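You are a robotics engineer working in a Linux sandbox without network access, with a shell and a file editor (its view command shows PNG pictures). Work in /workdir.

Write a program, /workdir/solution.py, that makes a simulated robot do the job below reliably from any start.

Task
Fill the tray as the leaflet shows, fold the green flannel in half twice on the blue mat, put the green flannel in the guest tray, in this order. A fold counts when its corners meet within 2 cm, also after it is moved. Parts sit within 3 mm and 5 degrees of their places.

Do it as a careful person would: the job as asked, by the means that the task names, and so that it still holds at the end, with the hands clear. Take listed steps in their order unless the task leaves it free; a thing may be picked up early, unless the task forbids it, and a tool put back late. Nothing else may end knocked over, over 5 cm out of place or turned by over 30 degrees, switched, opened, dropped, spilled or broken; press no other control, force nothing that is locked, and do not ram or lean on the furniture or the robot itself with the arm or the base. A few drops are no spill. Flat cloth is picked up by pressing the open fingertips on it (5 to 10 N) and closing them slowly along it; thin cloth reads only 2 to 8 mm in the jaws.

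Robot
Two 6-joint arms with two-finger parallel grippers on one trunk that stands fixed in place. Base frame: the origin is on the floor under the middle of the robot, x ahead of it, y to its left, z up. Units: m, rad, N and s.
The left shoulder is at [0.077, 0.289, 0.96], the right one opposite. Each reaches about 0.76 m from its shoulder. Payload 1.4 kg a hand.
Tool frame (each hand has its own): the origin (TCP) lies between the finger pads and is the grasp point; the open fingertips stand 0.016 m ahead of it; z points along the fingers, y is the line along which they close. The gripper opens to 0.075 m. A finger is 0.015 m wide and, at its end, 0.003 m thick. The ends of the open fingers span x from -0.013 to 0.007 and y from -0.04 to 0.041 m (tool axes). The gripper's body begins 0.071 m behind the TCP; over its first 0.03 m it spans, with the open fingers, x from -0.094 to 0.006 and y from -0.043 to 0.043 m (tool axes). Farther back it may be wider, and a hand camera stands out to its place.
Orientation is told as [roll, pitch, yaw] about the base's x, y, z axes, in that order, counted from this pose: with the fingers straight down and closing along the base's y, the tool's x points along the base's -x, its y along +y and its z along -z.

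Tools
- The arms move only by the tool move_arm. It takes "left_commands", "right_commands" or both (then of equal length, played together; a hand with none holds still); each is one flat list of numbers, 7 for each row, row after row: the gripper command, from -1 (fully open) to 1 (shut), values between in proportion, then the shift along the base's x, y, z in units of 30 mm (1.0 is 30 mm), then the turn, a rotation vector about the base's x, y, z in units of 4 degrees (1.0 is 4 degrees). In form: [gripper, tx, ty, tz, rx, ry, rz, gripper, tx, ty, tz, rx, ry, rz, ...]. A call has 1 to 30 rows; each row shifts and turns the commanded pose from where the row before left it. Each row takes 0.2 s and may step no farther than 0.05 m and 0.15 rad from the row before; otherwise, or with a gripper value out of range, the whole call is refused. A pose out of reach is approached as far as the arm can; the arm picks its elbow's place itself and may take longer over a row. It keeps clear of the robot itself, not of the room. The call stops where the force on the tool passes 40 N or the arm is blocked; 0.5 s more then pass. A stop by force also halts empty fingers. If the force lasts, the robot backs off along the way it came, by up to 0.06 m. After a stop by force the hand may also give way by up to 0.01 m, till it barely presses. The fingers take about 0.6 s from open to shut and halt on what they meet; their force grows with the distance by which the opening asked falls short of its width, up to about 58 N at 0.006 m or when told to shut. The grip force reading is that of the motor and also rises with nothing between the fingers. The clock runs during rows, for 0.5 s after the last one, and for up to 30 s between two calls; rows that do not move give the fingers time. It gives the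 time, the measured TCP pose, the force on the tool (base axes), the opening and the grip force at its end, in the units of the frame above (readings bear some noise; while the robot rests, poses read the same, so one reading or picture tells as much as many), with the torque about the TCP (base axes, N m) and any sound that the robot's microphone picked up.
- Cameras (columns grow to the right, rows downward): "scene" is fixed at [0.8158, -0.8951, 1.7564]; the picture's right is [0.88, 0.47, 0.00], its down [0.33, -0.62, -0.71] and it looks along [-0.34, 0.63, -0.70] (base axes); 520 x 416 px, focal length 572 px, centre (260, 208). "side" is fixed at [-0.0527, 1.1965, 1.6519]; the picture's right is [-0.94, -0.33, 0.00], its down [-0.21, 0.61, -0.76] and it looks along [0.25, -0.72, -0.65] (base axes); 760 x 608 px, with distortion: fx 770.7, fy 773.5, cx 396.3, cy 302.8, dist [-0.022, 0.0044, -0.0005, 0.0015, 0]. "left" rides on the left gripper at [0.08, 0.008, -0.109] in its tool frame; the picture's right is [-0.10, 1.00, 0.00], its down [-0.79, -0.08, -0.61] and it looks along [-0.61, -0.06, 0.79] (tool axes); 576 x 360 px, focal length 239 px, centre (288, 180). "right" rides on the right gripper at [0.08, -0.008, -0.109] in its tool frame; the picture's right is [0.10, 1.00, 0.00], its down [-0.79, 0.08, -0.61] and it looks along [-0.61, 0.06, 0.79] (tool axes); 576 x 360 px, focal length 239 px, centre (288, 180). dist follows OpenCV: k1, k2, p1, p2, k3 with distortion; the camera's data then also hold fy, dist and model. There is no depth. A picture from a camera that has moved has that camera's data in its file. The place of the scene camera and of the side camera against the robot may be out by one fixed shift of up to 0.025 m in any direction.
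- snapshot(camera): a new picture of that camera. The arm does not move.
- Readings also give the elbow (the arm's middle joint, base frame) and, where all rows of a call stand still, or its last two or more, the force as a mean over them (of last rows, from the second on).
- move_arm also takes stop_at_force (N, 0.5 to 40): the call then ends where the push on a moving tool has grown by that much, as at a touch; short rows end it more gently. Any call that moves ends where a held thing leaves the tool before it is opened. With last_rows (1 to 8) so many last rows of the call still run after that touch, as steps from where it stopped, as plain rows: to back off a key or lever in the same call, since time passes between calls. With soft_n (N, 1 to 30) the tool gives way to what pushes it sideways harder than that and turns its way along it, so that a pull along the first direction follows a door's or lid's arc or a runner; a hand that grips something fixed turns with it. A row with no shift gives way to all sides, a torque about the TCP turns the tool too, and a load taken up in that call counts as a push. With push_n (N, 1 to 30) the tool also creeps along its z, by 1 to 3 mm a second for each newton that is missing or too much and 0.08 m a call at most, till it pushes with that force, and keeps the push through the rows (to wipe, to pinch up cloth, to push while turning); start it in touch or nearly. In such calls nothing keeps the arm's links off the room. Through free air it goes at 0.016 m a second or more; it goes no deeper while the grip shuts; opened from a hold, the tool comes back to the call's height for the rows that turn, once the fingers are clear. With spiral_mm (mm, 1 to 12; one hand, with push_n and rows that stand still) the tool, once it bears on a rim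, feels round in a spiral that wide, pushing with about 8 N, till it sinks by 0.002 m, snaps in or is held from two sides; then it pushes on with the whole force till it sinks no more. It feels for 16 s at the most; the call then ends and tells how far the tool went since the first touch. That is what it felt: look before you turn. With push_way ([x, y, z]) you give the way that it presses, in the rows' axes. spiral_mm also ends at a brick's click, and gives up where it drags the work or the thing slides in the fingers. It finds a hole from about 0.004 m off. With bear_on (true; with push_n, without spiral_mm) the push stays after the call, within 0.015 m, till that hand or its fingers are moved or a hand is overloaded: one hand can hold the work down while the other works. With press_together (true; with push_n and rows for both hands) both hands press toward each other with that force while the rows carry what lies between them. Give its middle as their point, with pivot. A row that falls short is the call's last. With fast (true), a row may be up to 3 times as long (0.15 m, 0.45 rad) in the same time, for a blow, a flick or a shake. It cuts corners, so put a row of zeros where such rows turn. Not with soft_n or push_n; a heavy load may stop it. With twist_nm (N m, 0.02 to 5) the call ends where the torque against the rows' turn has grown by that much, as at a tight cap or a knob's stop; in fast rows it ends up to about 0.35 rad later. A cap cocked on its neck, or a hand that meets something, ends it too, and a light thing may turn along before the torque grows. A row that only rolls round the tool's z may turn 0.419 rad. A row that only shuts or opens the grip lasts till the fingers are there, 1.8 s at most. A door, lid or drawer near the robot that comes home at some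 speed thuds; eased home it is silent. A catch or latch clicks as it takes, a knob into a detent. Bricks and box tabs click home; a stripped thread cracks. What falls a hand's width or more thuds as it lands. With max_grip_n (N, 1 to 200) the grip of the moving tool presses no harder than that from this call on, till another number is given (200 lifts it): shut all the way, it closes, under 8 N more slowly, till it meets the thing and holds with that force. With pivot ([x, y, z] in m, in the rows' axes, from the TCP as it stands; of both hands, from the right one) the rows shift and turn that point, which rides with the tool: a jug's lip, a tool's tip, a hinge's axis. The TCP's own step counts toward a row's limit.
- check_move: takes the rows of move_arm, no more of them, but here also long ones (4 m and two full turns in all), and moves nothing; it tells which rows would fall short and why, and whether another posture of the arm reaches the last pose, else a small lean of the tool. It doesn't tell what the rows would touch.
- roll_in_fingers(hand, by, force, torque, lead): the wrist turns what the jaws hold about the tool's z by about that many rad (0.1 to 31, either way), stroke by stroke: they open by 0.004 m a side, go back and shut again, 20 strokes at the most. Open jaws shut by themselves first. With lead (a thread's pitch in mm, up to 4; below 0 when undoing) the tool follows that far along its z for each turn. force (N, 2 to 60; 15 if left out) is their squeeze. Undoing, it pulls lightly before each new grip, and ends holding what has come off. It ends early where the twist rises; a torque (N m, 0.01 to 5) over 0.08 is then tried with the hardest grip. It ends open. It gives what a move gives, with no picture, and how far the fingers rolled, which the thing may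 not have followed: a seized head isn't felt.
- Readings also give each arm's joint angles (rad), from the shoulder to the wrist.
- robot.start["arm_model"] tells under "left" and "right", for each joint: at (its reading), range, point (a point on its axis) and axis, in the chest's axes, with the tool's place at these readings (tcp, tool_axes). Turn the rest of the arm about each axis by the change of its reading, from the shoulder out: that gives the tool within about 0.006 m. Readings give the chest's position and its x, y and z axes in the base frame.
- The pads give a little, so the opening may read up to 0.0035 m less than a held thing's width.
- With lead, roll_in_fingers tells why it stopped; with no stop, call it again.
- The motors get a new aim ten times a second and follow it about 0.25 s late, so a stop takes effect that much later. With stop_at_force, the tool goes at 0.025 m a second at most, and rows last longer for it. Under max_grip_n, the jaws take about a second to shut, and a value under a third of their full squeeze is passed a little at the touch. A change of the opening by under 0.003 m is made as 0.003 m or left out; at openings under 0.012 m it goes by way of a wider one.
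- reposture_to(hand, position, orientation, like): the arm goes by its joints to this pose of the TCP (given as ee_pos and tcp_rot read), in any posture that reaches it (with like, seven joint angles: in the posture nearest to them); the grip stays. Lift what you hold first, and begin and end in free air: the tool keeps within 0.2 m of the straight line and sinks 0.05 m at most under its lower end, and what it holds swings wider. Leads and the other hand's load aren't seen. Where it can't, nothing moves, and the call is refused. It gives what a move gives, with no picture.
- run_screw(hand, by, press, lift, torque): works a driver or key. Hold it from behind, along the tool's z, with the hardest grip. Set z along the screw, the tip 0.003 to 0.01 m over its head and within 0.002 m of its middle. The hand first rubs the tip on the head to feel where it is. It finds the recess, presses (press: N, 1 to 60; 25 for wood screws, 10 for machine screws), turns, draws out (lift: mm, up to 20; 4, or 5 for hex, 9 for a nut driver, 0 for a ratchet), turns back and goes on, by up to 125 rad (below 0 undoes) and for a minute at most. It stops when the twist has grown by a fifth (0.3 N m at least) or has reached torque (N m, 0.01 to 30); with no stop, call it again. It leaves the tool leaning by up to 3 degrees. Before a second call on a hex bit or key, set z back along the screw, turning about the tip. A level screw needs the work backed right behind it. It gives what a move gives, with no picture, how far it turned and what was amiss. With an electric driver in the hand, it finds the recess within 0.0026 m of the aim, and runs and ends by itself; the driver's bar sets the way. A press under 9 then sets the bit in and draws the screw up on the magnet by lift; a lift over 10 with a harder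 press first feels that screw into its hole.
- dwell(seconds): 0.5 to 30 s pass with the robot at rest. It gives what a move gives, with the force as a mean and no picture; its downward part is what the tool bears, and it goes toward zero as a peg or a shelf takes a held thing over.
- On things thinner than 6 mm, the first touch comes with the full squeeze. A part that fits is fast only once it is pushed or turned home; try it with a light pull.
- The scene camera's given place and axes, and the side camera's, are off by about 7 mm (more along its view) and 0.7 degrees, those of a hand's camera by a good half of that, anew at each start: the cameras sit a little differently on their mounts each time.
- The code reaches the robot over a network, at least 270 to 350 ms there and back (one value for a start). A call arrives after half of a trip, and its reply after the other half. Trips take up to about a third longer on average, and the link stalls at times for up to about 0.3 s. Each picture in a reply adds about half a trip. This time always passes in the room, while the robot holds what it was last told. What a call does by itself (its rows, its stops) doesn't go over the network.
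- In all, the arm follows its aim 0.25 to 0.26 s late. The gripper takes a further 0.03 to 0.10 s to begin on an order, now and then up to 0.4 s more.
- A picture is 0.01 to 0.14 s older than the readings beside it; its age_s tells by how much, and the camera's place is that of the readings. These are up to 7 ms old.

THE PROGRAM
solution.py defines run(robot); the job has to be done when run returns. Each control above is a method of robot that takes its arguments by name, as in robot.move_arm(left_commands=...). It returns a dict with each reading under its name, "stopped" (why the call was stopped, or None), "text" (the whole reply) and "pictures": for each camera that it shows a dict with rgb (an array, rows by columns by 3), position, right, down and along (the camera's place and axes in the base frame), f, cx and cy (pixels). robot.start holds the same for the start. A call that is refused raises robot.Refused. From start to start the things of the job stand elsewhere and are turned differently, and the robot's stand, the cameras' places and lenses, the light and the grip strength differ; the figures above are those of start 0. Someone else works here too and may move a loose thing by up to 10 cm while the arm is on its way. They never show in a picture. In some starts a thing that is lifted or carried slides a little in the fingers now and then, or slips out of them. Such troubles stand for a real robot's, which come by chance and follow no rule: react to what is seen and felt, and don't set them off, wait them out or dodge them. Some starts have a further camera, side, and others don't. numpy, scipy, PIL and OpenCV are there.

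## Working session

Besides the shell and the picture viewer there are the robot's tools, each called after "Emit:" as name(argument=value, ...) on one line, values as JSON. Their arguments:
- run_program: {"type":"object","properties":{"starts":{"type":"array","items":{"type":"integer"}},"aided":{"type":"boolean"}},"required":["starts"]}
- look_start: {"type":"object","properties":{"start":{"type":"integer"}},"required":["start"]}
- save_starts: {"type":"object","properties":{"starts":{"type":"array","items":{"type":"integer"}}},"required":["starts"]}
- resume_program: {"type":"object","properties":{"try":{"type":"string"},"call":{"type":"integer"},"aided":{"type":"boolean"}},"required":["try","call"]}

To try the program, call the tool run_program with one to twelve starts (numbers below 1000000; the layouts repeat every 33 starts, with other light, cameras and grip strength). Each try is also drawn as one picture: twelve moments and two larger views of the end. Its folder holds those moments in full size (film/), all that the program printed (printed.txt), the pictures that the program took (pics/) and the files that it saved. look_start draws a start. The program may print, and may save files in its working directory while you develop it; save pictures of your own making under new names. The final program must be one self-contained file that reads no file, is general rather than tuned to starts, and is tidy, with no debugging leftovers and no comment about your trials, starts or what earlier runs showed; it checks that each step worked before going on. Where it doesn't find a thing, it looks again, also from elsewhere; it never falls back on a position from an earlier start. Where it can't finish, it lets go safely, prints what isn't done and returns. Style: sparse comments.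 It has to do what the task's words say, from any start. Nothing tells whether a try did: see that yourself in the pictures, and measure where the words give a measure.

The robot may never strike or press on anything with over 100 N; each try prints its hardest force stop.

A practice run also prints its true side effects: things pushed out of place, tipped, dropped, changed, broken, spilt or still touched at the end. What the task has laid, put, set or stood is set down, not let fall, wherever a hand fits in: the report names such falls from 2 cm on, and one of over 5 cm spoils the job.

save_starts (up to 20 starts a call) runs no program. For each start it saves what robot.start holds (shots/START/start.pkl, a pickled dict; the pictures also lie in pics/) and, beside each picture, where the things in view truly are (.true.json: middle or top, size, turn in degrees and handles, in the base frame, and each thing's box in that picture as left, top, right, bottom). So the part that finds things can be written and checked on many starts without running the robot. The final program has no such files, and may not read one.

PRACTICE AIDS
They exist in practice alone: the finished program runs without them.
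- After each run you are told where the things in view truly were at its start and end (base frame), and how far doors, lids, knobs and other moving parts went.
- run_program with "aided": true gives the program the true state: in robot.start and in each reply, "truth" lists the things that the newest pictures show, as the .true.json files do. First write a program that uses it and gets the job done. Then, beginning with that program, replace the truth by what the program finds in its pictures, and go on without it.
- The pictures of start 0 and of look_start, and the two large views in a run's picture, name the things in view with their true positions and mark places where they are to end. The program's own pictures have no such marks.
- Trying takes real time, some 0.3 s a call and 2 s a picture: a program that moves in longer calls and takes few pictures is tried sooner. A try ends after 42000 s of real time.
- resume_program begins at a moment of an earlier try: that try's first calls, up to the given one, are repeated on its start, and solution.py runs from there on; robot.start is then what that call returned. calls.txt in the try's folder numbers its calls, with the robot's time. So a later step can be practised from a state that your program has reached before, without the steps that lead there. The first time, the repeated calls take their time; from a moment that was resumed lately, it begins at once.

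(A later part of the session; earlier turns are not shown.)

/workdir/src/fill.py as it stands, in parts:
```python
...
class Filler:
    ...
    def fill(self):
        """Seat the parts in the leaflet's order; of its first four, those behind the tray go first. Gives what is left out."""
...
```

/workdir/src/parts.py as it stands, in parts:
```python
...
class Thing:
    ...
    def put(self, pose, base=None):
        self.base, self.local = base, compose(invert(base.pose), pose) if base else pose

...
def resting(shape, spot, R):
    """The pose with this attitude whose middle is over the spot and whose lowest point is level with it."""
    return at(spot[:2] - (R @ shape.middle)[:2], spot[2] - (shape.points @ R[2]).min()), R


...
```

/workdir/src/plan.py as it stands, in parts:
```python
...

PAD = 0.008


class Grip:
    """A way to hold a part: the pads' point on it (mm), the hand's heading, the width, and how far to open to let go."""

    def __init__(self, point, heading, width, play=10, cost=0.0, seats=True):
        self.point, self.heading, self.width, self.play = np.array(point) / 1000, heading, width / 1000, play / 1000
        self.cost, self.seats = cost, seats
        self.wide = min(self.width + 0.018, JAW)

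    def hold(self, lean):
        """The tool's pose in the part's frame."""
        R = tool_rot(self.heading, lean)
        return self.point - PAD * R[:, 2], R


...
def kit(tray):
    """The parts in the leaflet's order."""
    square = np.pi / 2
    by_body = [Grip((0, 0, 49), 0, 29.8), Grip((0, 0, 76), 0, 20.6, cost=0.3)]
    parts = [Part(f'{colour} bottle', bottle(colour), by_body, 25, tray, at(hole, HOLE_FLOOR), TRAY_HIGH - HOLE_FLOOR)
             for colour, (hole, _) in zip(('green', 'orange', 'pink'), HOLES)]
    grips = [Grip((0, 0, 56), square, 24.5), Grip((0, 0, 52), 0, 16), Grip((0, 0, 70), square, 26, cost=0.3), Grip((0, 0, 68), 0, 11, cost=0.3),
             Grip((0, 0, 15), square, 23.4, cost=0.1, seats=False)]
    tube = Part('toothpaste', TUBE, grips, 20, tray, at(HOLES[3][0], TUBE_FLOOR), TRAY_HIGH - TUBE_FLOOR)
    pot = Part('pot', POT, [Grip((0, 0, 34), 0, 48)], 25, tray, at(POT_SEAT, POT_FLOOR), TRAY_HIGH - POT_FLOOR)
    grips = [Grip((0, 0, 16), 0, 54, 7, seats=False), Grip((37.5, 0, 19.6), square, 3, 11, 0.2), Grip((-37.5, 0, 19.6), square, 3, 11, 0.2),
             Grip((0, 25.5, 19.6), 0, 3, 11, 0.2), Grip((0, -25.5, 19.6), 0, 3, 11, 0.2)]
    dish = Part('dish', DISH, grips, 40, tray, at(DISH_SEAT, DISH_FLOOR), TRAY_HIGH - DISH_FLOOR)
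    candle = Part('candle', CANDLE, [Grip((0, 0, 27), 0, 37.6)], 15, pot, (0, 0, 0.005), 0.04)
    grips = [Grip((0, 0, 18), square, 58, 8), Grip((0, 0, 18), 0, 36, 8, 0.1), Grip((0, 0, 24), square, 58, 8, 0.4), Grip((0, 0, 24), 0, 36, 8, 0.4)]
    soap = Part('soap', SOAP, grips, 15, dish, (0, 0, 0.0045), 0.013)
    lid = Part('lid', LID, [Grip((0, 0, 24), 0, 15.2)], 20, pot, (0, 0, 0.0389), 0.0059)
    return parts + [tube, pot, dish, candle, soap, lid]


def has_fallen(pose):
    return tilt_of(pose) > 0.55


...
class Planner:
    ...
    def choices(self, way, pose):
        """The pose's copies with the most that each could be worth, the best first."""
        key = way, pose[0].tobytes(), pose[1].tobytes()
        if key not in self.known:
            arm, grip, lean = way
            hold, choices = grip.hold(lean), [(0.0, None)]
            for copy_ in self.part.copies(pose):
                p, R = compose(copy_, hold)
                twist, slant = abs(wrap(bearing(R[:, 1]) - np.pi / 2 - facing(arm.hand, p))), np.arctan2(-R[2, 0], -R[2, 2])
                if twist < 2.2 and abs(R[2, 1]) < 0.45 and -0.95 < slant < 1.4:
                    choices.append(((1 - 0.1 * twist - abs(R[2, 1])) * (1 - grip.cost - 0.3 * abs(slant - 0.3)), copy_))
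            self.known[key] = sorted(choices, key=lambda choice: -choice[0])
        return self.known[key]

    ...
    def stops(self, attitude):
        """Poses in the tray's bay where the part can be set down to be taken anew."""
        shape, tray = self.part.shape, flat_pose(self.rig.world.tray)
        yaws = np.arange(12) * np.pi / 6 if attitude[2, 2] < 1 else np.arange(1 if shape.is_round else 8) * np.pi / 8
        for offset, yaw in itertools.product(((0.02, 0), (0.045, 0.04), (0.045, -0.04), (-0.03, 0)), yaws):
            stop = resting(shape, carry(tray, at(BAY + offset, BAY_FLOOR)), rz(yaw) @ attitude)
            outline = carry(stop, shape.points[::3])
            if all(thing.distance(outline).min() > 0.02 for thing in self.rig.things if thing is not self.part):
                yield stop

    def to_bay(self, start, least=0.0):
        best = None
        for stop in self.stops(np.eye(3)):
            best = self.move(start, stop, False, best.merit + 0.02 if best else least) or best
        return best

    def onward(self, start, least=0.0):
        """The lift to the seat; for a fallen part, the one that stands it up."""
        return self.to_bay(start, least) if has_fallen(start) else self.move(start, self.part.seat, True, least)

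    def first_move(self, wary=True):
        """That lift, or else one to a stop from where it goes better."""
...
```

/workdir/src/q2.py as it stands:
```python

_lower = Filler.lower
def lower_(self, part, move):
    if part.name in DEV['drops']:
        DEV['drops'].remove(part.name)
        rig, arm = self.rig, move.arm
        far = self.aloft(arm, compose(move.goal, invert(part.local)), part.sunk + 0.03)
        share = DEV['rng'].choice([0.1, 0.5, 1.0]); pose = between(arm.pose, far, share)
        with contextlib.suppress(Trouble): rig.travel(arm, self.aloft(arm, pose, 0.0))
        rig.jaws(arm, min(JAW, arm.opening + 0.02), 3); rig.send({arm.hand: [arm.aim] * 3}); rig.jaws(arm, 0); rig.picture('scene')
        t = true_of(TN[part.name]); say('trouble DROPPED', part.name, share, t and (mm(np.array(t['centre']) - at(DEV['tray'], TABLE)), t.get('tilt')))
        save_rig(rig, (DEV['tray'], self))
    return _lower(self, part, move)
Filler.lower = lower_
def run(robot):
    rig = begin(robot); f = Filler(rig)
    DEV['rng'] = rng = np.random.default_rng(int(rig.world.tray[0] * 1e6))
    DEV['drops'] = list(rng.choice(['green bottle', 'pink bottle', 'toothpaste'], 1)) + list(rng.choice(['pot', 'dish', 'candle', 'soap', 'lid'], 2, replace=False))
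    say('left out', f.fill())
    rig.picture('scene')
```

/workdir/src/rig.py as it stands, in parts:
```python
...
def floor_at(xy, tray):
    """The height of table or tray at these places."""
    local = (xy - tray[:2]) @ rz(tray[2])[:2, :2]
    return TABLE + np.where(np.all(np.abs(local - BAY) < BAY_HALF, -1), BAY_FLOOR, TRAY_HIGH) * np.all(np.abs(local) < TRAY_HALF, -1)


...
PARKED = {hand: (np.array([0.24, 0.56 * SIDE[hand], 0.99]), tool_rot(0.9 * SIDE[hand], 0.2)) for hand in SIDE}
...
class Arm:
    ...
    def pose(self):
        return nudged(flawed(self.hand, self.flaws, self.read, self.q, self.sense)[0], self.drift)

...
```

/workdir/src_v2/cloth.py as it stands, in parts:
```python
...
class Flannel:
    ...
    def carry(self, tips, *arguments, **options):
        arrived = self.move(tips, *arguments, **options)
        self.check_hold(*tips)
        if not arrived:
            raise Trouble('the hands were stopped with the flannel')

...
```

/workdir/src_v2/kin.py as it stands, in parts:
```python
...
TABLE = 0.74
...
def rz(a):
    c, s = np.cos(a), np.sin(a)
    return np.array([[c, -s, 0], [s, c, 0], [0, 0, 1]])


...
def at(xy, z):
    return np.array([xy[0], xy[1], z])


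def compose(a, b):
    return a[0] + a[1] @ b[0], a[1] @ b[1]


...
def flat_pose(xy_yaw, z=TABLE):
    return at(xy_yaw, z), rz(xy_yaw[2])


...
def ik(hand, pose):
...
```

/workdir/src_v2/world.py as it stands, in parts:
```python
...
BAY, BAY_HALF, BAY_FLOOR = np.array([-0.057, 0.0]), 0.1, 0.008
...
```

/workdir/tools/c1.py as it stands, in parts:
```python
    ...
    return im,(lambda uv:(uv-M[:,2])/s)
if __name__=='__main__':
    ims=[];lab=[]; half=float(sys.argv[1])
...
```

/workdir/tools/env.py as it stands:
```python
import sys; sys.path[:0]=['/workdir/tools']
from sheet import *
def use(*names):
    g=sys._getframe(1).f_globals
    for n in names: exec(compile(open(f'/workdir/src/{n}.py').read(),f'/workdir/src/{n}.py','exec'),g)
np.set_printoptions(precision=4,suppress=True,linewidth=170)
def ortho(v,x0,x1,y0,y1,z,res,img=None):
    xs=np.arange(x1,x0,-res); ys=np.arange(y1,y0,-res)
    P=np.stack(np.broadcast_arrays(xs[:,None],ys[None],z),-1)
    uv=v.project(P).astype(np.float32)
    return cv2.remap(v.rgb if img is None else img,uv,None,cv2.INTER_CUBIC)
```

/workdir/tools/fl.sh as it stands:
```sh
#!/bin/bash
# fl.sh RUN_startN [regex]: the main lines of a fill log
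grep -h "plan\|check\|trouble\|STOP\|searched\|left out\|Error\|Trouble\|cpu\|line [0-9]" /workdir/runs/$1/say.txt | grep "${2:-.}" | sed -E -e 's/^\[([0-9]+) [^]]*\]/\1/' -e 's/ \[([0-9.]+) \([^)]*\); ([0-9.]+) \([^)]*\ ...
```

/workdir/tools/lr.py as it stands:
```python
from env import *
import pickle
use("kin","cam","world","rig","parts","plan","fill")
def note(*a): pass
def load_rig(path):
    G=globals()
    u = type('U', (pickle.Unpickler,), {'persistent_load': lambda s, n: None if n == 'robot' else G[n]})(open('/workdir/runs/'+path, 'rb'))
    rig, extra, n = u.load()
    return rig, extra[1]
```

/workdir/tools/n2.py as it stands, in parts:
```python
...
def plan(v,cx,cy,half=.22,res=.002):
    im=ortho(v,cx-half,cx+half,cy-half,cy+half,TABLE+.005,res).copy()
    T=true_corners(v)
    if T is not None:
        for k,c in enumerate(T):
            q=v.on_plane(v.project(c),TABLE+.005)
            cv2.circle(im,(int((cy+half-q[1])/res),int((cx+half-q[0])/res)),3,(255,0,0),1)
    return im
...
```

Emit:
run_program(starts=[31,5,1,3,7,9,13,16], aided=true)

```text
start 31: the program ran to its end; ended at 1013 s after 531 calls; force stops 0; side effects: guest paste broken; picture: runs/031_start31/film.png
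truly, at the start (base frame, m): green mini bottle middle [0.588, -0.173, 0.781], turned -10.0 degrees; orange mini bottle middle [0.545, -0.077, 0.781], turned 97.0 degrees; pink mini bottle middle [0.664, -0.101, 0.781], turned 84.0 degrees; mini toothpaste middle [0.676, 0.07, 0.782], turned 18.0 degrees; teal dish middle [0.339, -0.072, 0.749], turned -15.0 degrees; lilac soap middle [0.489, -0.175, 0.751], turned 145.0 degrees; china pot middle [0.479, -0.091, 0.762], turned -15.0 degrees; red votive candle middle [0.599, -0.119, 0.754], turned -83.0 degrees; bamboo lid middle [0.319, -0.154, 0.753], turned -102.0 degrees; green flannel middle [0.427, 0.426, 0.763], its own corners [[0.511, 0.504, 0.744], [0.443, 0.394, 0.743], [0.493, 0.394, 0.751], [0.313, 0.527, 0.743]], 24% lying open; blue mat top [0.48, 0.525, 0.74], turned 90.0 degrees; guest tray top [0.398, 0.1, 0.748], turned -90.0 degrees; guest tray middle [0.455, 0.1, 0.754], turned -90.0 degrees
truly, at the end (base frame, m): green mini bottle middle [0.402, 0.169, 0.763], turned 123.0 degrees; orange mini bottle middle [0.595, 0.126, 0.789], turned 127.0 degrees; pink mini bottle middle [0.594, 0.075, 0.789], turned 39.0 degrees; mini toothpaste middle [0.594, 0.024, 0.794], turned -90.0 degrees; teal dish middle [0.534, 0.15, 0.769], turned 90.0 degrees; lilac soap middle [0.536, 0.149, 0.776], turned 90.0 degrees; china pot middle [0.537, 0.044, 0.776], turned 0.0 degrees; red votive candle middle [0.536, 0.045, 0.773], turned -68.0 degrees; bamboo lid middle [0.537, 0.045, 0.806], turned -72.0 degrees; green flannel middle [0.427, 0.426, 0.763], its own corners [[0.511, 0.504, 0.744], [0.443, 0.394, 0.743], [0.493, 0.394, 0.751], [0.313, 0.527, 0.743]], 24% lying open; blue mat top [0.48, 0.525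, 0.74], turned 90.0 degrees; guest tray top [0.398, 0.1, 0.748], turned -90.0 degrees

start 5: the program ran to its end; ended at 1378 s after 720 calls; force stops 0; side effects: none; picture: runs/031_start5/film.png
truly, at the start (base frame, m): green mini bottle middle [0.535, -0.169, 0.781], turned -31.0 degrees; orange mini bottle middle [0.682, -0.115, 0.781], turned -180.0 degrees; pink mini bottle middle [0.537, -0.244, 0.781], turned 113.0 degrees; mini toothpaste middle [0.612, -0.108, 0.782], turned 159.0 degrees; teal dish middle [0.383, -0.125, 0.749], turned 84.0 degrees; lilac soap middle [0.465, -0.142, 0.751], turned -88.0 degrees; china pot middle [0.461, -0.227, 0.762], turned -163.0 degrees; red votive candle middle [0.656, -0.214, 0.754], turned -156.0 degrees; bamboo lid middle [0.348, -0.223, 0.753], turned 81.0 degrees; green flannel middle [0.527, 0.393, 0.766], its own corners [[0.6, 0.493, 0.743], [0.539, 0.367, 0.743], [0.591, 0.388, 0.763], [0.418, 0.483, 0.743]], 26% lying open; blue mat top [0.53, 0.475, 0.74], turned 90.0 degrees; guest tray top [0.448, 0.05, 0.748], turned -90.0 degrees; guest tray middle [0.505, 0.05, 0.754], turned -90.0 degrees
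truly, at the end (base frame, m): green mini bottle middle [0.645, 0.129, 0.789], turned 0.0 degrees; orange mini bottle middle [0.643, 0.076, 0.789], turned 134.0 degrees; pink mini bottle middle [0.645, 0.025, 0.789], turned 144.0 degrees; mini toothpaste middle [0.561, -0.131, 0.749], turned -95.0 degrees; teal dish middle [0.585, 0.098, 0.769], turned 89.0 degrees; lilac soap middle [0.586, 0.099, 0.776], turned -91.0 degrees; china pot middle [0.587, -0.005, 0.776], turned -147.0 degrees; red votive candle middle [0.588, -0.005, 0.773], turned -126.0 degrees; bamboo lid middle [0.587, -0.006, 0.806], turned 100.0 degrees; green flannel middle [0.527, 0.393, 0.766], its own corners [[0.6, 0.493, 0.743], [0.539, 0.367, 0.743], [0.591, 0.388, 0.763], [0.418, 0.483, 0.743]], 26% lying open; blue mat top [0.53, 0.475, 0.74], turned 90.0 degrees; guest tray top [0.448, 0.05, 0.748], turned -90.0 degrees; folded pink t-shirt middle [0.496, 0.861, 0.79], turned -90.0 degrees

start 1: the program ran to its end; ended at 3277 s after 1229 calls; force stops 1, the hardest at 84 N; side effects: guest lid on the floor; picture: runs/031_start1/film.png
truly, at the start (base frame, m): green mini bottle middle [0.536, -0.273, 0.781], turned -89.0 degrees; orange mini bottle middle [0.63, -0.428, 0.781], turned -82.0 degrees; pink mini bottle middle [0.675, -0.314, 0.781], turned 114.0 degrees; mini toothpaste middle [0.674, -0.256, 0.782], turned -103.0 degrees; teal dish middle [0.369, -0.289, 0.749], turned 71.0 degrees; lilac soap middle [0.467, -0.291, 0.751], turned -112.0 degrees; china pot middle [0.523, -0.386, 0.762], turned 83.0 degrees; red votive candle middle [0.706, -0.375, 0.754], turned -124.0 degrees; bamboo lid middle [0.424, -0.379, 0.753], turned 77.0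 degrees; green flannel middle [0.526, 0.249, 0.764], its own corners [[0.609, 0.267, 0.748], [0.528, 0.223, 0.743], [0.589, 0.216, 0.75], [0.437, 0.372, 0.743]], 21% lying open; blue mat top [0.53, 0.325, 0.74], turned 90.0 degrees; guest tray top [0.448, -0.1, 0.748], turned -90.0 degrees; guest tray middle [0.505, -0.1, 0.754], turned -90.0 degrees
truly, at the end (base frame, m): green mini bottle middle [0.486, -0.387, 0.779], turned -53.0 degrees; orange mini bottle middle [0.585, -0.375, 0.789], turned -86.0 degrees; pink mini bottle middle [0.553, -0.418, 0.789], turned 84.0 degrees; mini toothpaste middle [0.521, -0.456, 0.794], turned -119.0 degrees; teal dish middle [0.309, -0.377, 0.749], turned 51.0 degrees; lilac soap middle [0.384, -0.424, 0.751], turned -129.0 degrees; china pot middle [0.526, -0.389, 0.791], turned 81.0 degrees; red votive candle middle [0.706, -0.375, 0.754], turned -124.0 degrees; bamboo lid middle [-0.272, -0.788, 0.015], turned 39.0 degrees; green flannel middle [0.526, 0.249, 0.764], its own corners [[0.609, 0.267, 0.748], [0.528, 0.223, 0.743], [0.589, 0.216, 0.75], [0.437, 0.372, 0.743]], 21% lying open; guest tray top [0.415, -0.274, 0.748], turned -129.0 degrees; folded pink t-shirt middle [0.496, 0.711, 0.79], turned -90.0 degrees; folded cream t-shirt middle [0.499, 0.704, 0.77], turned -89.0 degrees; folded blue t-shirt middle [0.503, 0.708, 0.75], turned -91.0 degrees; blue bath cup middle [0.375, 0.865, 0.756], turned 90.0 degrees; guest tray middle [0.46, -0.31, 0.754], turned -129.0 degrees

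start 3: the program ran to its end; ended at 1249 s after 695 calls; force stops 0; side effects: none; picture: runs/031_start3/film.png
truly, at the start (base frame, m): green mini bottle middle [0.484, -0.226, 0.781], turned -106.0 degrees; orange mini bottle middle [0.643, -0.179, 0.781], turned -116.0 degrees; pink mini bottle middle [0.521, -0.284, 0.781], turned 127.0 degrees; mini toothpaste middle [0.503, -0.145, 0.782], turned 132.0 degrees; teal dish middle [0.284, -0.184, 0.749], turned 84.0 degrees; lilac soap middle [0.408, -0.198, 0.751], turned 70.0 degrees; china pot middle [0.403, -0.285, 0.762], turned 55.0 degrees; red votive candle middle [0.594, -0.28, 0.754], turned -142.0 degrees; bamboo lid middle [0.311, -0.315, 0.753], turned 77.0 degrees; green flannel middle [0.446, 0.345, 0.764], its own corners [[0.556, 0.386, 0.745], [0.446, 0.31, 0.744], [0.504, 0.294, 0.744], [0.371, 0.486, 0.749]], 23% lying open; blue mat top [0.48, 0.425, 0.74], turned 90.0 degrees; guest tray top [0.398, 0.0, 0.748], turned -90.0 degrees; guest tray middle [0.455, 0.0, 0.754], turned -90.0 degrees
truly, at the end (base frame, m): green mini bottle middle [0.595, 0.079, 0.789], turned 9.0 degrees; orange mini bottle middle [0.594, 0.025, 0.789], turned -87.0 degrees; pink mini bottle middle [0.594, -0.026, 0.789], turned 156.0 degrees; mini toothpaste middle [0.594, -0.078, 0.794], turned 90.0 degrees; teal dish middle [0.537, 0.048, 0.769], turned 90.0 degrees; lilac soap middle [0.536, 0.047, 0.776], turned 91.0 degrees; china pot middle [0.537, -0.056, 0.776], turned 75.0 degrees; red votive candle middle [0.535, -0.055, 0.773], turned -126.0 degrees; bamboo lid middle [0.536, -0.055, 0.806], turned 137.0 degrees; green flannel middle [0.446, 0.345, 0.764], its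 own corners [[0.556, 0.386, 0.745], [0.446, 0.31, 0.744], [0.504, 0.294, 0.744], [0.371, 0.486, 0.749]], 23% lying open; blue mat top [0.48, 0.425, 0.74], turned 90.0 degrees; guest tray top [0.399, 0.0, 0.748], turned -90.0 degrees; folded pink t-shirt middle [0.446, 0.811, 0.79], turned -90.0 degrees; folded cream t-shirt middle [0.449, 0.804, 0.77], turned -89.0 degrees; folded blue t-shirt middle [0.453, 0.808, 0.75], turned -91.0 degrees

start 7: the program ran to its end; ended at 1647 s after 782 calls; force stops 0; side effects: none; picture: runs/031_start7/film.png
truly, at the start (base frame, m): green mini bottle middle [0.667, -0.256, 0.781], turned -39.0 degrees; orange mini bottle middle [0.58, -0.226, 0.781], turned 162.0 degrees; pink mini bottle middle [0.5, -0.281, 0.781], turned -25.0 degrees; mini toothpaste middle [0.609, -0.151, 0.782], turned -127.0 degrees; teal dish middle [0.317, -0.201, 0.749], turned -65.0 degrees; lilac soap middle [0.43, -0.175, 0.751], turned -160.0 degrees; china pot middle [0.425, -0.293, 0.762], turned 87.0 degrees; red votive candle middle [0.537, -0.146, 0.754], turned 8.0 degrees; bamboo lid middle [0.326, -0.327, 0.753], turned 17.0 degrees; green flannel middle [0.475, 0.352, 0.765], its own corners [[0.536, 0.399, 0.766], [0.483, 0.331, 0.743], [0.54, 0.358, 0.756], [0.369, 0.447, 0.743]], 23% lying open; blue mat top [0.48, 0.425, 0.74], turned 90.0 degrees; guest tray top [0.398, 0.0, 0.748], turned -90.0 degrees; guest tray middle [0.455, 0.0, 0.754], turned -90.0 degrees
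truly, at the end (base frame, m): green mini bottle middle [0.593, 0.077, 0.789], turned 5.0 degrees; orange mini bottle middle [0.594, 0.025, 0.789], turned 176.0 degrees; pink mini bottle middle [0.593, -0.028, 0.789], turned 2.0 degrees; mini toothpaste middle [0.593, -0.126, 0.749], turned -98.0 degrees; teal dish middle [0.535, 0.048, 0.769], turned -90.0 degrees; lilac soap middle [0.536, 0.048, 0.776], turned -89.0 degrees; china pot middle [0.535, -0.056, 0.776], turned 116.0 degrees; red votive candle middle [0.535, -0.057, 0.773], turned -24.0 degrees; bamboo lid middle [0.534, -0.056, 0.806], turned 46.0 degrees; green flannel middle [0.475, 0.352, 0.765], its own corners [[0.536, 0.399, 0.766], [0.483, 0.331, 0.743], [0.54, 0.358, 0.756], [0.369, 0.447, 0.743]], 23% lying open; blue mat top [0.48, 0.425, 0.74], turned 90.0 degrees; guest tray top [0.397, 0.0, 0.748], turned -90.0 degrees; folded pink t-shirt middle [0.445, 0.811, 0.79], turned -90.0 degrees; folded cream t-shirt middle [0.449, 0.804, 0.77], turned -89.0 degrees; folded blue t-shirt middle [0.452, 0.808, 0.75], turned -91.0 degrees

start 9: the program ran to its end; ended at 1054 s after 537 calls; force stops 0; side effects: none; picture: runs/031_start9/film.png
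truly, at the start (base frame, m): green mini bottle middle [0.587, -0.152, 0.781], turned 86.0 degrees; orange mini bottle middle [0.507, -0.269, 0.781], turned -39.0 degrees; pink mini bottle middle [0.686, -0.29, 0.781], turned 153.0 degrees; mini toothpaste middle [0.521, -0.18, 0.782], turned -87.0 degrees; teal dish middle [0.597, -0.236, 0.749], turned 178.0 degrees; lilac soap middle [0.39, -0.162, 0.751], turned -15.0 degrees; china pot middle [0.37, -0.289, 0.762], turned -177.0 degrees; red votive candle middle [0.446, -0.256, 0.754], turned 76.0 degrees; bamboo lid middle [0.301, -0.207, 0.753], turned -108.0 degrees; green flannel middle [0.425, 0.26, 0.763], its own corners [[0.536, 0.303, 0.745], [0.425, 0.225, 0.743], [0.467, 0.199, 0.762], [0.366, 0.398, 0.743]], 24% lying open; blue mat top [0.43, 0.425, 0.74], turned 90.0 degrees; guest tray top [0.348, 0.0, 0.748], turned -90.0 degrees; guest tray middle [0.405, 0.0, 0.754], turned -90.0 degrees
truly, at the end (base frame, m): green mini bottle middle [0.543, 0.077, 0.789], turned 115.0 degrees; orange mini bottle middle [0.544, 0.026, 0.789], turned 6.0 degrees; pink mini bottle middle [0.543, -0.026, 0.789], turned -162.0 degrees; mini toothpaste middle [0.607, -0.152, 0.749], turned 133.0 degrees; teal dish middle [0.487, 0.049, 0.769], turned -90.0 degrees; lilac soap middle [0.487, 0.047, 0.776], turned -90.0 degrees; china pot middle [0.486, -0.055, 0.776], turned -147.0 degrees; red votive candle middle [0.486, -0.055, 0.773], turned 106.0 degrees; bamboo lid middle [0.487, -0.055, 0.806], turned -108.0 degrees; green flannel middle [0.425, 0.26, 0.763], its own corners [[0.536, 0.303, 0.745], [0.425, 0.225, 0.743], [0.467, 0.199, 0.762], [0.366, 0.398, 0.743]], 24% lying open; blue mat top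 [0.43, 0.425, 0.74], turned 90.0 degrees; guest tray top [0.348, 0.0, 0.748], turned -90.0 degrees; folded pink t-shirt middle [0.396, 0.811, 0.79], turned -90.0 degrees; folded cream t-shirt middle [0.399, 0.804, 0.77], turned -89.0 degrees; folded blue t-shirt middle [0.403, 0.808, 0.75], turned -91.0 degrees

start 13: the program ran to its end; ended at 1544 s after 820 calls; force stops 1, the hardest at 134 N; side effects: none; picture: runs/031_start13/film.png
truly, at the start (base frame, m): green mini bottle middle [0.488, -0.256, 0.781], turned -69.0 degrees; orange mini bottle middle [0.558, -0.349, 0.781], turned 58.0 degrees; pink mini bottle middle [0.65, -0.319, 0.781], turned 6.0 degrees; mini toothpaste middle [0.643, -0.375, 0.782], turned 177.0 degrees; teal dish middle [0.397, -0.277, 0.749], turned -149.0 degrees; lilac soap middle [0.649, -0.258, 0.751], turned 170.0 degrees; china pot middle [0.472, -0.384, 0.762], turned -154.0 degrees; red votive candle middle [0.547, -0.27, 0.754], turned 103.0 degrees; bamboo lid middle [0.37, -0.378, 0.753], turned -172.0 degrees; green flannel middle [0.568, 0.205, 0.764], its own corners [[0.653, 0.219, 0.745], [0.57, 0.179, 0.743], [0.625, 0.158, 0.752], [0.48, 0.327, 0.743]], 22% lying open; blue mat top [0.53, 0.325, 0.74], turned 90.0 degrees; guest tray top [0.448, -0.1, 0.748], turned -90.0 degrees; guest tray middle [0.505, -0.1, 0.754], turned -90.0 degrees
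truly, at the end (base frame, m): green mini bottle middle [0.638, 0.003, 0.789], turned -35.0 degrees; orange mini bottle middle [0.641, -0.048, 0.789], turned 77.0 degrees; pink mini bottle middle [0.67, -0.269, 0.755], turned -11.0 degrees; mini toothpaste middle [0.649, -0.151, 0.794], turned 95.0 degrees; teal dish middle [0.582, -0.031, 0.769], turned -85.0 degrees; lilac soap middle [0.581, -0.032, 0.776], turned 95.0 degrees; china pot middle [0.589, -0.135, 0.776], turned -118.0 degrees; red votive candle middle [0.589, -0.135, 0.773], turned 142.0 degrees; bamboo lid middle [0.589, -0.135, 0.806], turned -126.0 degrees; green flannel middle [0.568, 0.205, 0.764], its own corners [[0.653, 0.219, 0.745], [0.57, 0.179, 0.743], [0.625, 0.158, 0.752], [0.48, 0.327, 0.743]], 22% lying open; blue mat top [0.53, 0.325, 0.74], turned 90.0 degrees; guest tray top [0.448, -0.089, 0.748], turned -85.0 degrees; folded pink t-shirt middle [0.496, 0.711, 0.79], turned -90.0 degrees; folded cream t-shirt middle [0.499, 0.704, 0.77], turned -89.0 degrees; folded blue t-shirt middle [0.503, 0.708, 0.75], turned -91.0 degrees; blue bath cup middle [0.375, 0.865, 0.756], turned 90.0 degrees

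start 16: the program ran to its end; ended at 1212 s after 657 calls; force stops 0; side effects: none; picture: runs/031_start16/film.png
truly, at the start (base frame, m): green mini bottle middle [0.665, -0.198, 0.781], turned -11.0 degrees; orange mini bottle middle [0.459, -0.217, 0.781], turned -73.0 degrees; pink mini bottle middle [0.529, -0.358, 0.781], turned 8.0 degrees; mini toothpaste middle [0.636, -0.28, 0.782], turned 115.0 degrees; teal dish middle [0.329, -0.25, 0.749], turned 60.0 degrees; lilac soap middle [0.573, -0.291, 0.751], turned -118.0 degrees; china pot middle [0.426, -0.31, 0.762], turned -31.0 degrees; red votive candle middle [0.527, -0.209, 0.754], turned 121.0 degrees; bamboo lid middle [0.304, -0.346, 0.753], turned 65.0 degrees; green flannel middle [0.431, 0.221, 0.765], its own corners [[0.492, 0.326, 0.744], [0.439, 0.199, 0.743], [0.502, 0.232, 0.753], [0.319, 0.308, 0.743]], 24% lying open; blue mat top [0.48, 0.375, 0.74], turned 90.0 degrees; guest tray top [0.398, -0.05, 0.748], turned -90.0 degrees; guest tray middle [0.455, -0.05, 0.754], turned -90.0 degrees
truly, at the end (base frame, m): green mini bottle middle [0.595, 0.028, 0.789], turned 144.0 degrees; orange mini bottle middle [0.594, -0.024, 0.789], turned -43.0 degrees; pink mini bottle middle [0.595, -0.075, 0.789], turned 53.0 degrees; mini toothpaste middle [0.593, -0.127, 0.794], turned 91.0 degrees; teal dish middle [0.536, -0.002, 0.769], turned 92.0 degrees; lilac soap middle [0.537, -0.002, 0.776], turned -90.0 degrees; china pot middle [0.536, -0.106, 0.776], turned -30.0 degrees; red votive candle middle [0.536, -0.105, 0.773], turned 106.0 degrees; bamboo lid middle [0.536, -0.105, 0.806], turned 54.0 degrees; green flannel middle [0.431, 0.221, 0.765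], its own corners [[0.492, 0.326, 0.744], [0.439, 0.199, 0.743], [0.502, 0.232, 0.753], [0.319, 0.308, 0.743]], 24% lying open; blue mat top [0.48, 0.375, 0.74], turned 90.0 degrees; guest tray top [0.398, -0.05, 0.748], turned -90.0 degrees; folded pink t-shirt middle [0.446, 0.761, 0.79], turned -90.0 degrees; folded cream t-shirt middle [0.449, 0.754, 0.77], turned -89.0 degrees; folded blue t-shirt middle [0.453, 0.758, 0.75], turned -91.0 degrees; blue bath cup middle [0.325, 0.915, 0.756], turned 90.0 degrees
```

```bash
cd /workdir
tools/fl.sh 031_start1 | head -24; echo; tools/fl.sh 031_start13 | head -34
```

```text
41 plan green bottle right grip0 lean0.8 merit0.84 seat
62 trouble DROPPED green bottle 0.5 ('(75,-53,55)', 1)
63 trouble green bottle the green bottle has slipped out of the fingers
79 searched green bottle m0.37 c0.90 s3.8 err(18,22,9) tilt0/47
84 searched green bottle m0.41 c0.62 s5.7 err(-0,-0,15)
89 searched green bottle m0.40 c0.63 s7.7 err(-0,0,15)
102 searched green bottle m0.36 c0.90 s3.8 err(18,22,9) tilt0/47
107 searched green bottle m0.30 c0.85 s6.0 err(14,22,11) tilt0/47
112 searched green bottle m0.41 c0.61 s7.8 err(-0,0,15)
134 searched green bottle m0.48 c0.62 s4.7 err(-0,-0,14)
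139 searched green bottle m0.44 c0.64 s6.7 err(-0,-0,15)
144 searched green bottle m0.43 c0.65 s8.7 err(-0,0,15)
178 searched green bottle m0.45 c0.61 s8.4 err(-0,-0,15)
183 searched green bottle m0.43 c0.63 s10.4 err(-0,0,15)
188 searched green bottle m0.43 c0.64 s12.4 err(-0,0,15)
188 plan orange bottle right grip0 lean0.7 merit0.87 seat
230 check orange bottle m0.84 c0.83 s1.4 err(-0,0,0) at(140,27,8) (0.5,1.1,0.5|-0.0,0.0,-0.0) [0.84 0.85]
230 plan pink bottle right grip0 lean0.6 merit0.88 seat
245 trouble pink bottle the fingers do not get around the pink bottle
260 searched green bottle m0.37 c0.90 s3.8 err(19,22,9) tilt0/47
265 searched green bottle m0.42 c0.61 s5.8 err(-0,0,15)
270 searched green bottle m0.42 c0.63 s7.8 err(-1,1,15)
270 plan pink bottle right grip0 lean0.6 merit0.86 seat
308 check pink bottle m0.82 c0.96 s1.4 err(0,-0,0) at(140,-26,8) (1.5,-0.1,0.1|0.0,-0.0,-0.0) [0.82 0.84]

41 plan green bottle right grip0 lean0.8 merit0.84 seat
79 check green bottle m0.77 c0.81 s1.4 err(-1,1,0) at(138,78,8) (-1.6,0.5,0.3|-0.0,-0.0,-0.0) [0.77 0.76]
79 plan orange bottle right grip0 lean0.7 merit0.87 seat
117 check orange bottle m0.71 c0.84 s1.4 err(1,-0,0) at(138,26,8) (0.0,-0.0,0.4|-0.0,-0.0,0.0) [0.71 0.74]
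117 plan pink bottle right grip0 lean0.7 merit0.85 seat
139 trouble DROPPED pink bottle 0.5 ('(138,-125,63)', 2)
211 trouble pink bottle the pink bottle does not go in
225 STOP stopped in row 3 (right hand): the force on the tool passed its limit at 134 N (the readings are from after the stop); the commanded pose is now the me
242 searched pink bottle m0.77 c0.86 s4.7 err(-15,-14,2) tilt90/94
247 searched pink bottle m0.73 c0.84 s6.7 err(-14,-15,1) tilt90/92
247 plan pink bottle None
281 plan pink bottle None
291 plan toothpaste right grip0 lean0.7 merit0.75 seat
330 check toothpaste m0.77 c0.99 s3.1 err(-4,-12,1)-6 at(144,-66,12) (-0.5,0.4,1.0|0.0,-0.0,-0.8) [0.77 0.77]
330 plan pot right grip0 lean0.4 merit0.96 seat
332 trouble pot a part has been moved
347 plan pot right grip0 lean0.4 merit0.96 seat
349 trouble pot a part has been moved
364 plan pot right grip0 lean0.4 merit0.96 seat
366 trouble pot a part has been moved
381 plan pot right grip0 lean0.4 merit0.96 seat
383 trouble pot a part has been moved
398 plan pot right grip0 lean0.4 merit0.96 seat
400 trouble pot a part has been moved
415 plan pot right grip0 lean0.4 merit0.96 seat
417 trouble pot a part has been moved
432 plan pot right grip0 lean0.4 merit0.96 seat
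434 trouble pot a part has been moved
449 plan pot right grip0 lean0.4 merit0.96 seat
451 trouble pot a part has been moved
466 plan pot right grip0 lean0.4 merit0.96 seat
546 check pot m0.84 c0.97 s1.6 err(-4,-7,-0) at(86,-49,15) (0.6,0.1,-0.1|0.0,-0.0,-0.0) [0.84 0.84]
551 plan dish right grip1 lean0.5 merit0.57 seat
605 check dish m0.69 c0.97 s1.5 err(5,-6,0)-5 at(77,55,20) (0.6,0.7,-0.2|-0.0,-0.0,0.3) [0.69 0.70]
```

```bash
cd /workdir && sed -n '/DROPPED pink/,/STOP/p' runs/031_start13/say.txt | sed -E 's/ \[0.*//' | cut -c1-110 | awk 'NR<12 || NR>62' | head -50; echo; grep -n "STOP" -B14 runs/031_start1/say.txt | sed -E 's/ \[0.*//' | cut -c1-130; cd tools; python3 vw.py 031_start13 139 232 right
```

```text
[139 247s] trouble DROPPED pink bottle 0.5 ('(138,-125,63)', 2)
[141 250s] held pink bottle m0.22 c0.43 s0.6 err(0,15,29) tilt3/1
[145 256s] held pink bottle m0.61 c0.89 s0.8 err(1,15,-1) tilt1/1
[146 258s] over pink bottle 28.0 (-5.1,0.6,8.3|-0.8,0.0,0.5)
[147 260s] over pink bottle 25.0 (5.2,4.6,5.5|0.2,-0.9,0.4)
[148 261s] over pink bottle 23.0 (8.5,4.0,2.8|0.9,-1.7,0.2)
[149 263s] over pink bottle 22.0 (4.1,1.8,1.7|0.6,-1.0,0.1)
[150 264s] over pink bottle 22.0 (-0.1,0.3,1.2|0.3,-0.1,-0.1)
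[151 266s] in pink bottle 17.0 (-4.2,-1.0,-3.5|-0.2,0.7,0.0) 6.6
[152 267s] in pink bottle 11.0 (-6.2,-1.4,-8.7|-0.4,1.4,-0.0) 15.1
[153 269s] in pink bottle 5.0 (-8.7,-3.0,-13.5|-0.6,2.1,-0.0) 28.4
[223 378s] over pink bottle 2.0 (-18.9,1.5,-13.4|0.3,3.4,0.3)
[224 379s] in pink bottle 0.0 (-22.0,1.1,-14.4|0.4,3.5,0.2) 111.2
[224 379s] letting go pink bottle (22.0,-1.1,14.4|-0.4,-3.5,-0.2)
[225 381s] STOP stopped in row 3 (right hand): the force on the tool passed its limit at 134 N (the readings a

345-[585 1340s] in pot 10.3 (-1.8,-0.5,-3.9|-0.2,0.3,0.0) 3.5
346-[586 1342s] in pot 4.3 (-1.9,-0.3,-9.3|-0.2,0.5,0.1) 12.9
347-[587 1344s] in pot 0.0 (-5.8,-2.1,-12.6|-0.4,1.5,-0.1) 25.4
348-[587 1344s] trouble pot the pot does not go in
349-[589 1347s] held pot m0.57 c0.90 s0.8 err(-34,-202,-0) tilt3/2
350-[593 1352s] held pot m0.59 c0.93 s0.8 err(-34,-204,-2) tilt1/1
351-[594 1354s] over pot 8.0 (-8.5,-1.8,-16.0|-0.2,1.6,-0.1)
352-[595 1356s] over pot 5.0 (-10.2,-0.9,-14.1|0.2,2.3,-0.1)
353-[596 1358s] over pot 3.0 (-11.6,0.6,-6.3|0.5,2.3,-0.3)
354-[597 1360s] over pot 2.0 (-10.9,0.9,-6.4|0.4,1.7,-0.3)
355-[598 1362s] over pot 2.0 (-10.8,1.4,-5.7|0.4,2.0,-0.2)
356-[599 1363s] over pot 2.0 (-10.6,1.3,-4.7|0.5,2.1,-0.2)
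357-[600 1365s] in pot 0.0 (-8.0,1.3,-2.2|0.3,1.3,-0.2) 76.7
358-[600 1365s] letting go pot (8.0,-1.3,2.2|-0.3,-1.3,0.2)
359:[601 1366s] STOP stopped in row 3 (right hand): the force on the tool passed its limit at 84 N (the readings are from after th
[141, 145, 157, 168, 178, 189, 202, 213, 217, 231]
```

```bash
cd /workdir && grep -h "toothpaste" runs/031_start31/say.txt | grep "shut\|plan\|gripped\|letting" | cut -c1-100; for s in 31 5 7 9 3 16; do echo "== $s"; tools/fl.sh 031_start$s "DROPPED\|None\|trouble\|searched\|stop$" | sed -E 's/ (m0...) c.... s[0-9.]+/ \1/; s/the [a-z ]* has slipped.*/slipped/' | awk '{k=$2 $3 $4; c[k]++; if (c[k]<4) print}' | cut -c1-90; done; echo == 1;  tools/fl.sh 031_start1 "check\|trouble" | sed -n 5,16p | cut -c1-100
```

```text
[51 113s] plan toothpaste left grip3 lean1.0 merit0.44 stop
[63 134s] shut toothpaste -2.5
[64 134s] gripped toothpaste m0.43 c0.99 s0.7 err(0,1,1)2 tilt1/0
[82 161s] letting go toothpaste (1.8,-0.0,0.7|-0.0,-0.4,0.2)
[96 199s] plan toothpaste right grip0 lean0.8 merit0.79 seat
[108 220s] shut toothpaste -2.1
[109 220s] gripped toothpaste m0.44 c0.94 s0.6 err(1,0,0)-1
[126 247s] letting go toothpaste (0.7,-0.8,0.5|0.2,-0.2,-0.1)
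== 31
51 plan toothpaste left grip3 lean1.0 merit0.44 stop
139 plan green bottle right grip0 lean0.4 merit0.96 stop
160 trouble DROPPED green bottle 1.0 ('(-54,69,23)', 90)
161 trouble green bottle slipped
177 searched green bottle m0.69 err(1,0,1) tilt90/91
182 searched green bottle m0.67 err(1,1,0) tilt90/90
182 plan green bottle None
329 trouble DROPPED dish 1.0 ('(81,50,29)', 0)
330 trouble dish slipped
346 searched dish m0.75 err(-1,-4,1)1 tilt0/2
351 searched dish m0.74 err(0,-0,-1)0 tilt0/2
422 trouble DROPPED soap 1.0 ('(79,51,36)', 0)
423 trouble soap slipped
439 searched soap m0.73 err(0,-0,1)0
444 searched soap m0.74 err(0,0,1)-0 tilt0/2
== 5
181 trouble DROPPED toothpaste 0.5 ('(56,-181,9)', 98)
182 trouble toothpaste slipped
198 searched toothpaste m0.77 err(-1,-0,1)-1 tilt98/97
203 searched toothpaste m0.78 err(-1,-1,0)-1 tilt98/97
213 plan toothpaste None
254 plan toothpaste None
294 plan toothpaste None
313 trouble DROPPED pot 0.1 ('(-35,-258,23)', 0)
314 trouble pot slipped
350 trouble pot slipped
665 trouble DROPPED lid 0.1 ('(-129,-255,13)', 0)
666 trouble lid slipped
== 7
201 trouble DROPPED toothpaste 0.1 ('(153,-145,42)', 1)
269 trouble toothpaste the toothpaste does not go in
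303 searched toothpaste m0.66 err(1,2,3)-2 tilt100/100
308 searched toothpaste m0.64 err(1,2,2)-2 tilt100/101
318 plan toothpaste None
360 plan toothpaste None
379 trouble DROPPED soap 0.5 ('(-45,-78,30)', 24)
380 trouble soap slipped
396 searched soap m0.80 err(1,1,-0)-0 tilt24/22
401 searched soap m0.87 err(-0,-0,1)0 tilt24/23
411 plan toothpaste None
477 trouble DROPPED dish 1.0 ('(80,49,29)', 0)
478 trouble dish slipped
656 searched dish m0.67 err(-1,-3,2)1 tilt0/2
661 searched dish m0.58 err(-0,-0,-0)1
== 9
41 searched lid m0.59 err(-0,1,1)
46 searched lid m0.62 err(0,0,1)
172 trouble toothpaste a part has been moved
216 trouble DROPPED toothpaste 0.5 ('(202,-152,9)', 98)
217 trouble toothpaste slipped
233 searched toothpaste m0.62 err(1,1,3)-1 tilt98/98
238 searched toothpaste m0.65 err(2,1,1)-1 tilt98/97
248 plan toothpaste None
292 plan toothpaste None
394 trouble DROPPED candle 0.5 ('(57,-157,14)', 0)
395 trouble candle slipped
473 trouble DROPPED soap 1.0 ('(82,47,36)', 0)
474 trouble soap slipped
490 searched soap m0.70 err(1,0,2)0 tilt0/2
495 searched soap m0.75 err(1,-0,1)1 tilt0/3
== 3
61 trouble DROPPED green bottle 0.1 ('(-3,-230,15)', 90)
62 trouble green bottle slipped
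78 searched green bottle m0.77 err(0,-0,-1) tilt90/89
83 searched green bottle m0.75 err(1,-0,-1) tilt90/89
83 plan green bottle right grip0 lean-1.3 merit0.49 stop
118 plan green bottle left grip0 lean1.1 merit0.64 stop
440 trouble DROPPED dish 0.1 ('(-150,-154,9)', 0)
441 trouble dish slipped
564 trouble DROPPED soap 0.1 ('(-44,-170,11)', 0)
565 trouble soap slipped
== 16
60 trouble DROPPED green bottle 0.1 ('(138,-136,15)', 90)
61 trouble green bottle slipped
77 searched green bottle m0.77 err(-1,-1,1) tilt90/89
82 searched green bottle m0.76 err(-0,-0,0) tilt90/90
82 plan green bottle right grip1 lean-1.3 merit0.36 stop
115 plan green bottle right grip0 lean-0.7 merit0.60 stop
323 trouble pot the pot has been moved
485 trouble DROPPED soap 0.1 ('(106,-212,11)', 0)
486 trouble soap slipped
604 trouble DROPPED lid 0.1 ('(-157,-265,13)', 0)
605 trouble lid slipped
== 1
308 check pink bottle m0.82 c0.96 s1.4 err(0,-0,0) at(140,-26,8) (1.5,-0.1,0.1|0.0,-0.0,-0.0) [0.82 
374 check toothpaste m0.53 c0.83 s3.1 err(1,-1,0)3 at(138,-76,12) (-0.4,1.2,0.1|-0.0,0.0,2.4) [0.53 
464 trouble pot the pot does not go in
587 trouble pot the pot does not go in
655 trouble dish the dish is not in the fingers
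697 trouble dish the dish is not in the fingers
739 trouble dish the dish is not in the fingers
781 trouble dish the dish is not in the fingers
823 trouble dish the dish is not in the fingers
865 trouble dish the dish is not in the fingers
907 trouble dish the dish is not in the fingers
950 trouble dish the dish is not in the fingers
```

```bash
cd /workdir && sed -n '/^def scan_table/,/^def is_wood/p' src/world.py && python3 - <<'E'
def sub(f,a,b):
    s=open(f).read(); assert s.count(a)==1,(f,a,s.count(a)); open(f,'w').write(s.replace(a,b))
P,L,F,R='src/parts.py','src/plan.py','src/fill.py','src/rig.py'
sub(L,"play=10, cost=0.0, seats=True):","play=10, cost=0.0, seats=True, pad=PAD):")
sub(L,"self.cost, self.seats = cost, seats","self.cost, self.seats, self.pad = cost, seats, pad")
sub(L,"return self.point - PAD * R[:, 2], R","return self.point - self.pad * R[:, 2], R")
sub(L,"Grip((0, 0, 15), square, 23.4, cost=0.1, seats=False)]","Grip((0, 0, 15), square, 23.4, cost=0.1, seats=False), Grip((0, 0, 48), square, 24.5, cost=0.2, seats=False, pad=0.0135)]")
sub(L,"abs(R[2, 1]) < 0.45 and -0.95 < slant < 1.4","abs(R[2, 1]) < 0.45 and -1.2 < slant < 1.4")
sub(L,'''        """Poses in the tray's bay where the part can be set down to be taken anew."""
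        shape, tray = self.part.shape, flat_pose(self.rig.world.tray)
        yaws = np.arange(12) * np.pi / 6 if attitude[2, 2] < 1 else np.arange(1 if shape.is_round else 8) * np.pi / 8
        for offset, yaw in itertools.product(((0.02, 0), (0.045, 0.04), (0.045, -0.04), (-0.03, 0)), yaws):
            stop = resting(shape, carry(tray, at(BAY + offset, BAY_FLOOR)), rz(yaw) @ attitude)
''','''        """Poses in the tray's bay, for a fallen part also beside the tray, where it can be set down to be taken anew."""
        shape, tray = self.part.shape, self.rig.world.tray
        yaws = np.arange(12) * np.pi / 6 if attitude[2, 2] < 1 else np.arange(1 if shape.is_round else 8) * np.pi / 8
        for offset, yaw in itertools.product(IN_BAY + BESIDE_TRAY * has_fallen(self.part.pose), yaws):
            xy = carry(flat_pose(tray), at(offset, 0))[:2]
            stop = resting(shape, at(xy, floor_at(xy, tray)), rz(yaw) @ attitude)
''')
sub(L,"PAD = 0.008\n","PAD = 0.008\nIN_BAY = [(-0.037, 0), (-0.012, 0.04), (-0.012, -0.04), (-0.087, 0)]\nBESIDE_TRAY = [(x, y) for x in (-0.08, 0.0, 0.08) for y in (-0.19, -0.28)]\n")
E
sed -i 's/has_fallen(pose):\n    return tilt_of(pose) > 0.55/X/' src/plan.py; sed -i 's/    return tilt_of(pose) > 0.55/    return bool(tilt_of(pose) > 0.55)/' src/plan.py; sed -i 's/def to_bay(/def to_stop(/; s/self.to_bay(/self.to_stop(/' src/plan.py; sed -i 's/\.to_bay(/.to_stop(/' src/fill.py
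cd tools && cat > g2.py <<'E'
from lr import *
import time,re
def chain_of(rig,p):
    o=''; t=time.time(); wary=True
    for k in range(4):
        fallen=has_fallen(p.pose); m=Planner(rig,p).first_move(wary); wary=fallen
        if m is None: o+=' NONE'; break
        sl=lambda pose:(lambda R:np.arctan2(-R[2,0],-R[2,2]))(compose(pose,m.hold)[1])
        o+=' %s%d %.1f>%.1f=%d%s'%(m.arm.hand[0],p.grips.index(m.grip),sl(m.start),sl(m.goal),m.merit*100,(m.rest[0]-at(rig.world.tray,TABLE)).round(2)[:2]); p.put(m.rest)
        if m.seats: break
    return o+' %.0fs'%(time.time()-t)
if __name__=='__main__':
  for s,n,k in((31,182,0),(13,281,2),(5,294,3),(7,360,3),(9,292,3)):
    n=min(x for x in(int(re.findall(r'rig_(\d+)',g)[0]) for g in glob.glob(f'/workdir/runs/031_start{s}/rig_*')) if x>=n)
    rig,f=load_rig(f'031_start{s}/rig_{n}.pkl'); p=f.parts[k]; p.grips=kit(f.tray)[k].grips
    for h,a in rig.arms.items(): a.aim=a.read=PARKED[h]; a.q=ik(h,PARKED[h])
    print(s,p.name,p.pose[0].round(2),p.pose[1][:,2].round(1),chain_of(rig,p),flush=True)
E
python3 g2.py
```

```text
def scan_table(view, on_mat, centre, span):
    """Search a picture for the mat or the tray; gives x, y, yaw and how well it matched."""
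    step, pad = 0.003, 130
    count = (np.array(span) / step).astype(int)
    xs, ys = (c + step * np.arange(-n - pad, n + pad + 1) for c, n in zip(centre, count))
    z = TABLE + (0 if on_mat else TRAY_HIGH)
    uv = view.project(np.stack(np.broadcast_arrays(xs[:, None], ys[None], z), -1))
    plan = sample(view.blue if on_mat else np.log(view.light), uv)
    slope = slopes(plan, 1.6 if on_mat else 1.0)[..., ::-1] * view.sees(uv, 6)[..., None]
    slope /= np.maximum(norm(slope), 0.035 if on_mat else 0.08)[..., None]
    rows = EDGES[ON_MAT if on_mat else (EDGE_KIND == RIM) | (EDGE_KIND == HOLE)][::2]
    best = (-np.inf, None)
    for yaw in np.radians(np.arange(-20, 20.1, 2.5)):
        points, facing = rows[:, :3] @ rz(yaw).T, rows[:, 3:6] @ rz(yaw).T
        shown = (facing @ unit(view.pose[0] - at(centre, z)) > 0.15) | (rows[:, 6] >= HOLE)
        score = 0
        for (i, j), n in zip(np.round(points[shown, :2] / step).astype(int) + pad, facing[shown, :2].astype(np.float32)):
            window = slope[i:i + 2 * count[0] + 1, j:j + 2 * count[1] + 1]
            score = score - window[..., 0] * n[0] - window[..., 1] * n[1]
        i, j = np.unravel_index(score.argmax(), score.shape)
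        best = max(best, (score[i, j] / shown.sum(), (xs[i + pad], ys[j + pad], yaw)))
    return np.array(best[1]), best[0]


def is_wood(rgb):
31 green bottle [0.37 0.15 0.76] [0.8 0.6 0. ]  NONE 2s
13 pink bottle [ 0.66 -0.31  0.76] [ 0.2  1.  -0. ]  NONE 1s
5 toothpaste [ 0.61 -0.13  0.75] [-1.   0.1 -0.1]  NONE 1s
7 toothpaste [ 0.55 -0.12  0.76] [ 1.  -0.1 -0.2]  NONE 1s
9 toothpaste [ 0.58 -0.18  0.76] [ 0.8  0.6 -0.1]  NONE 0s
```

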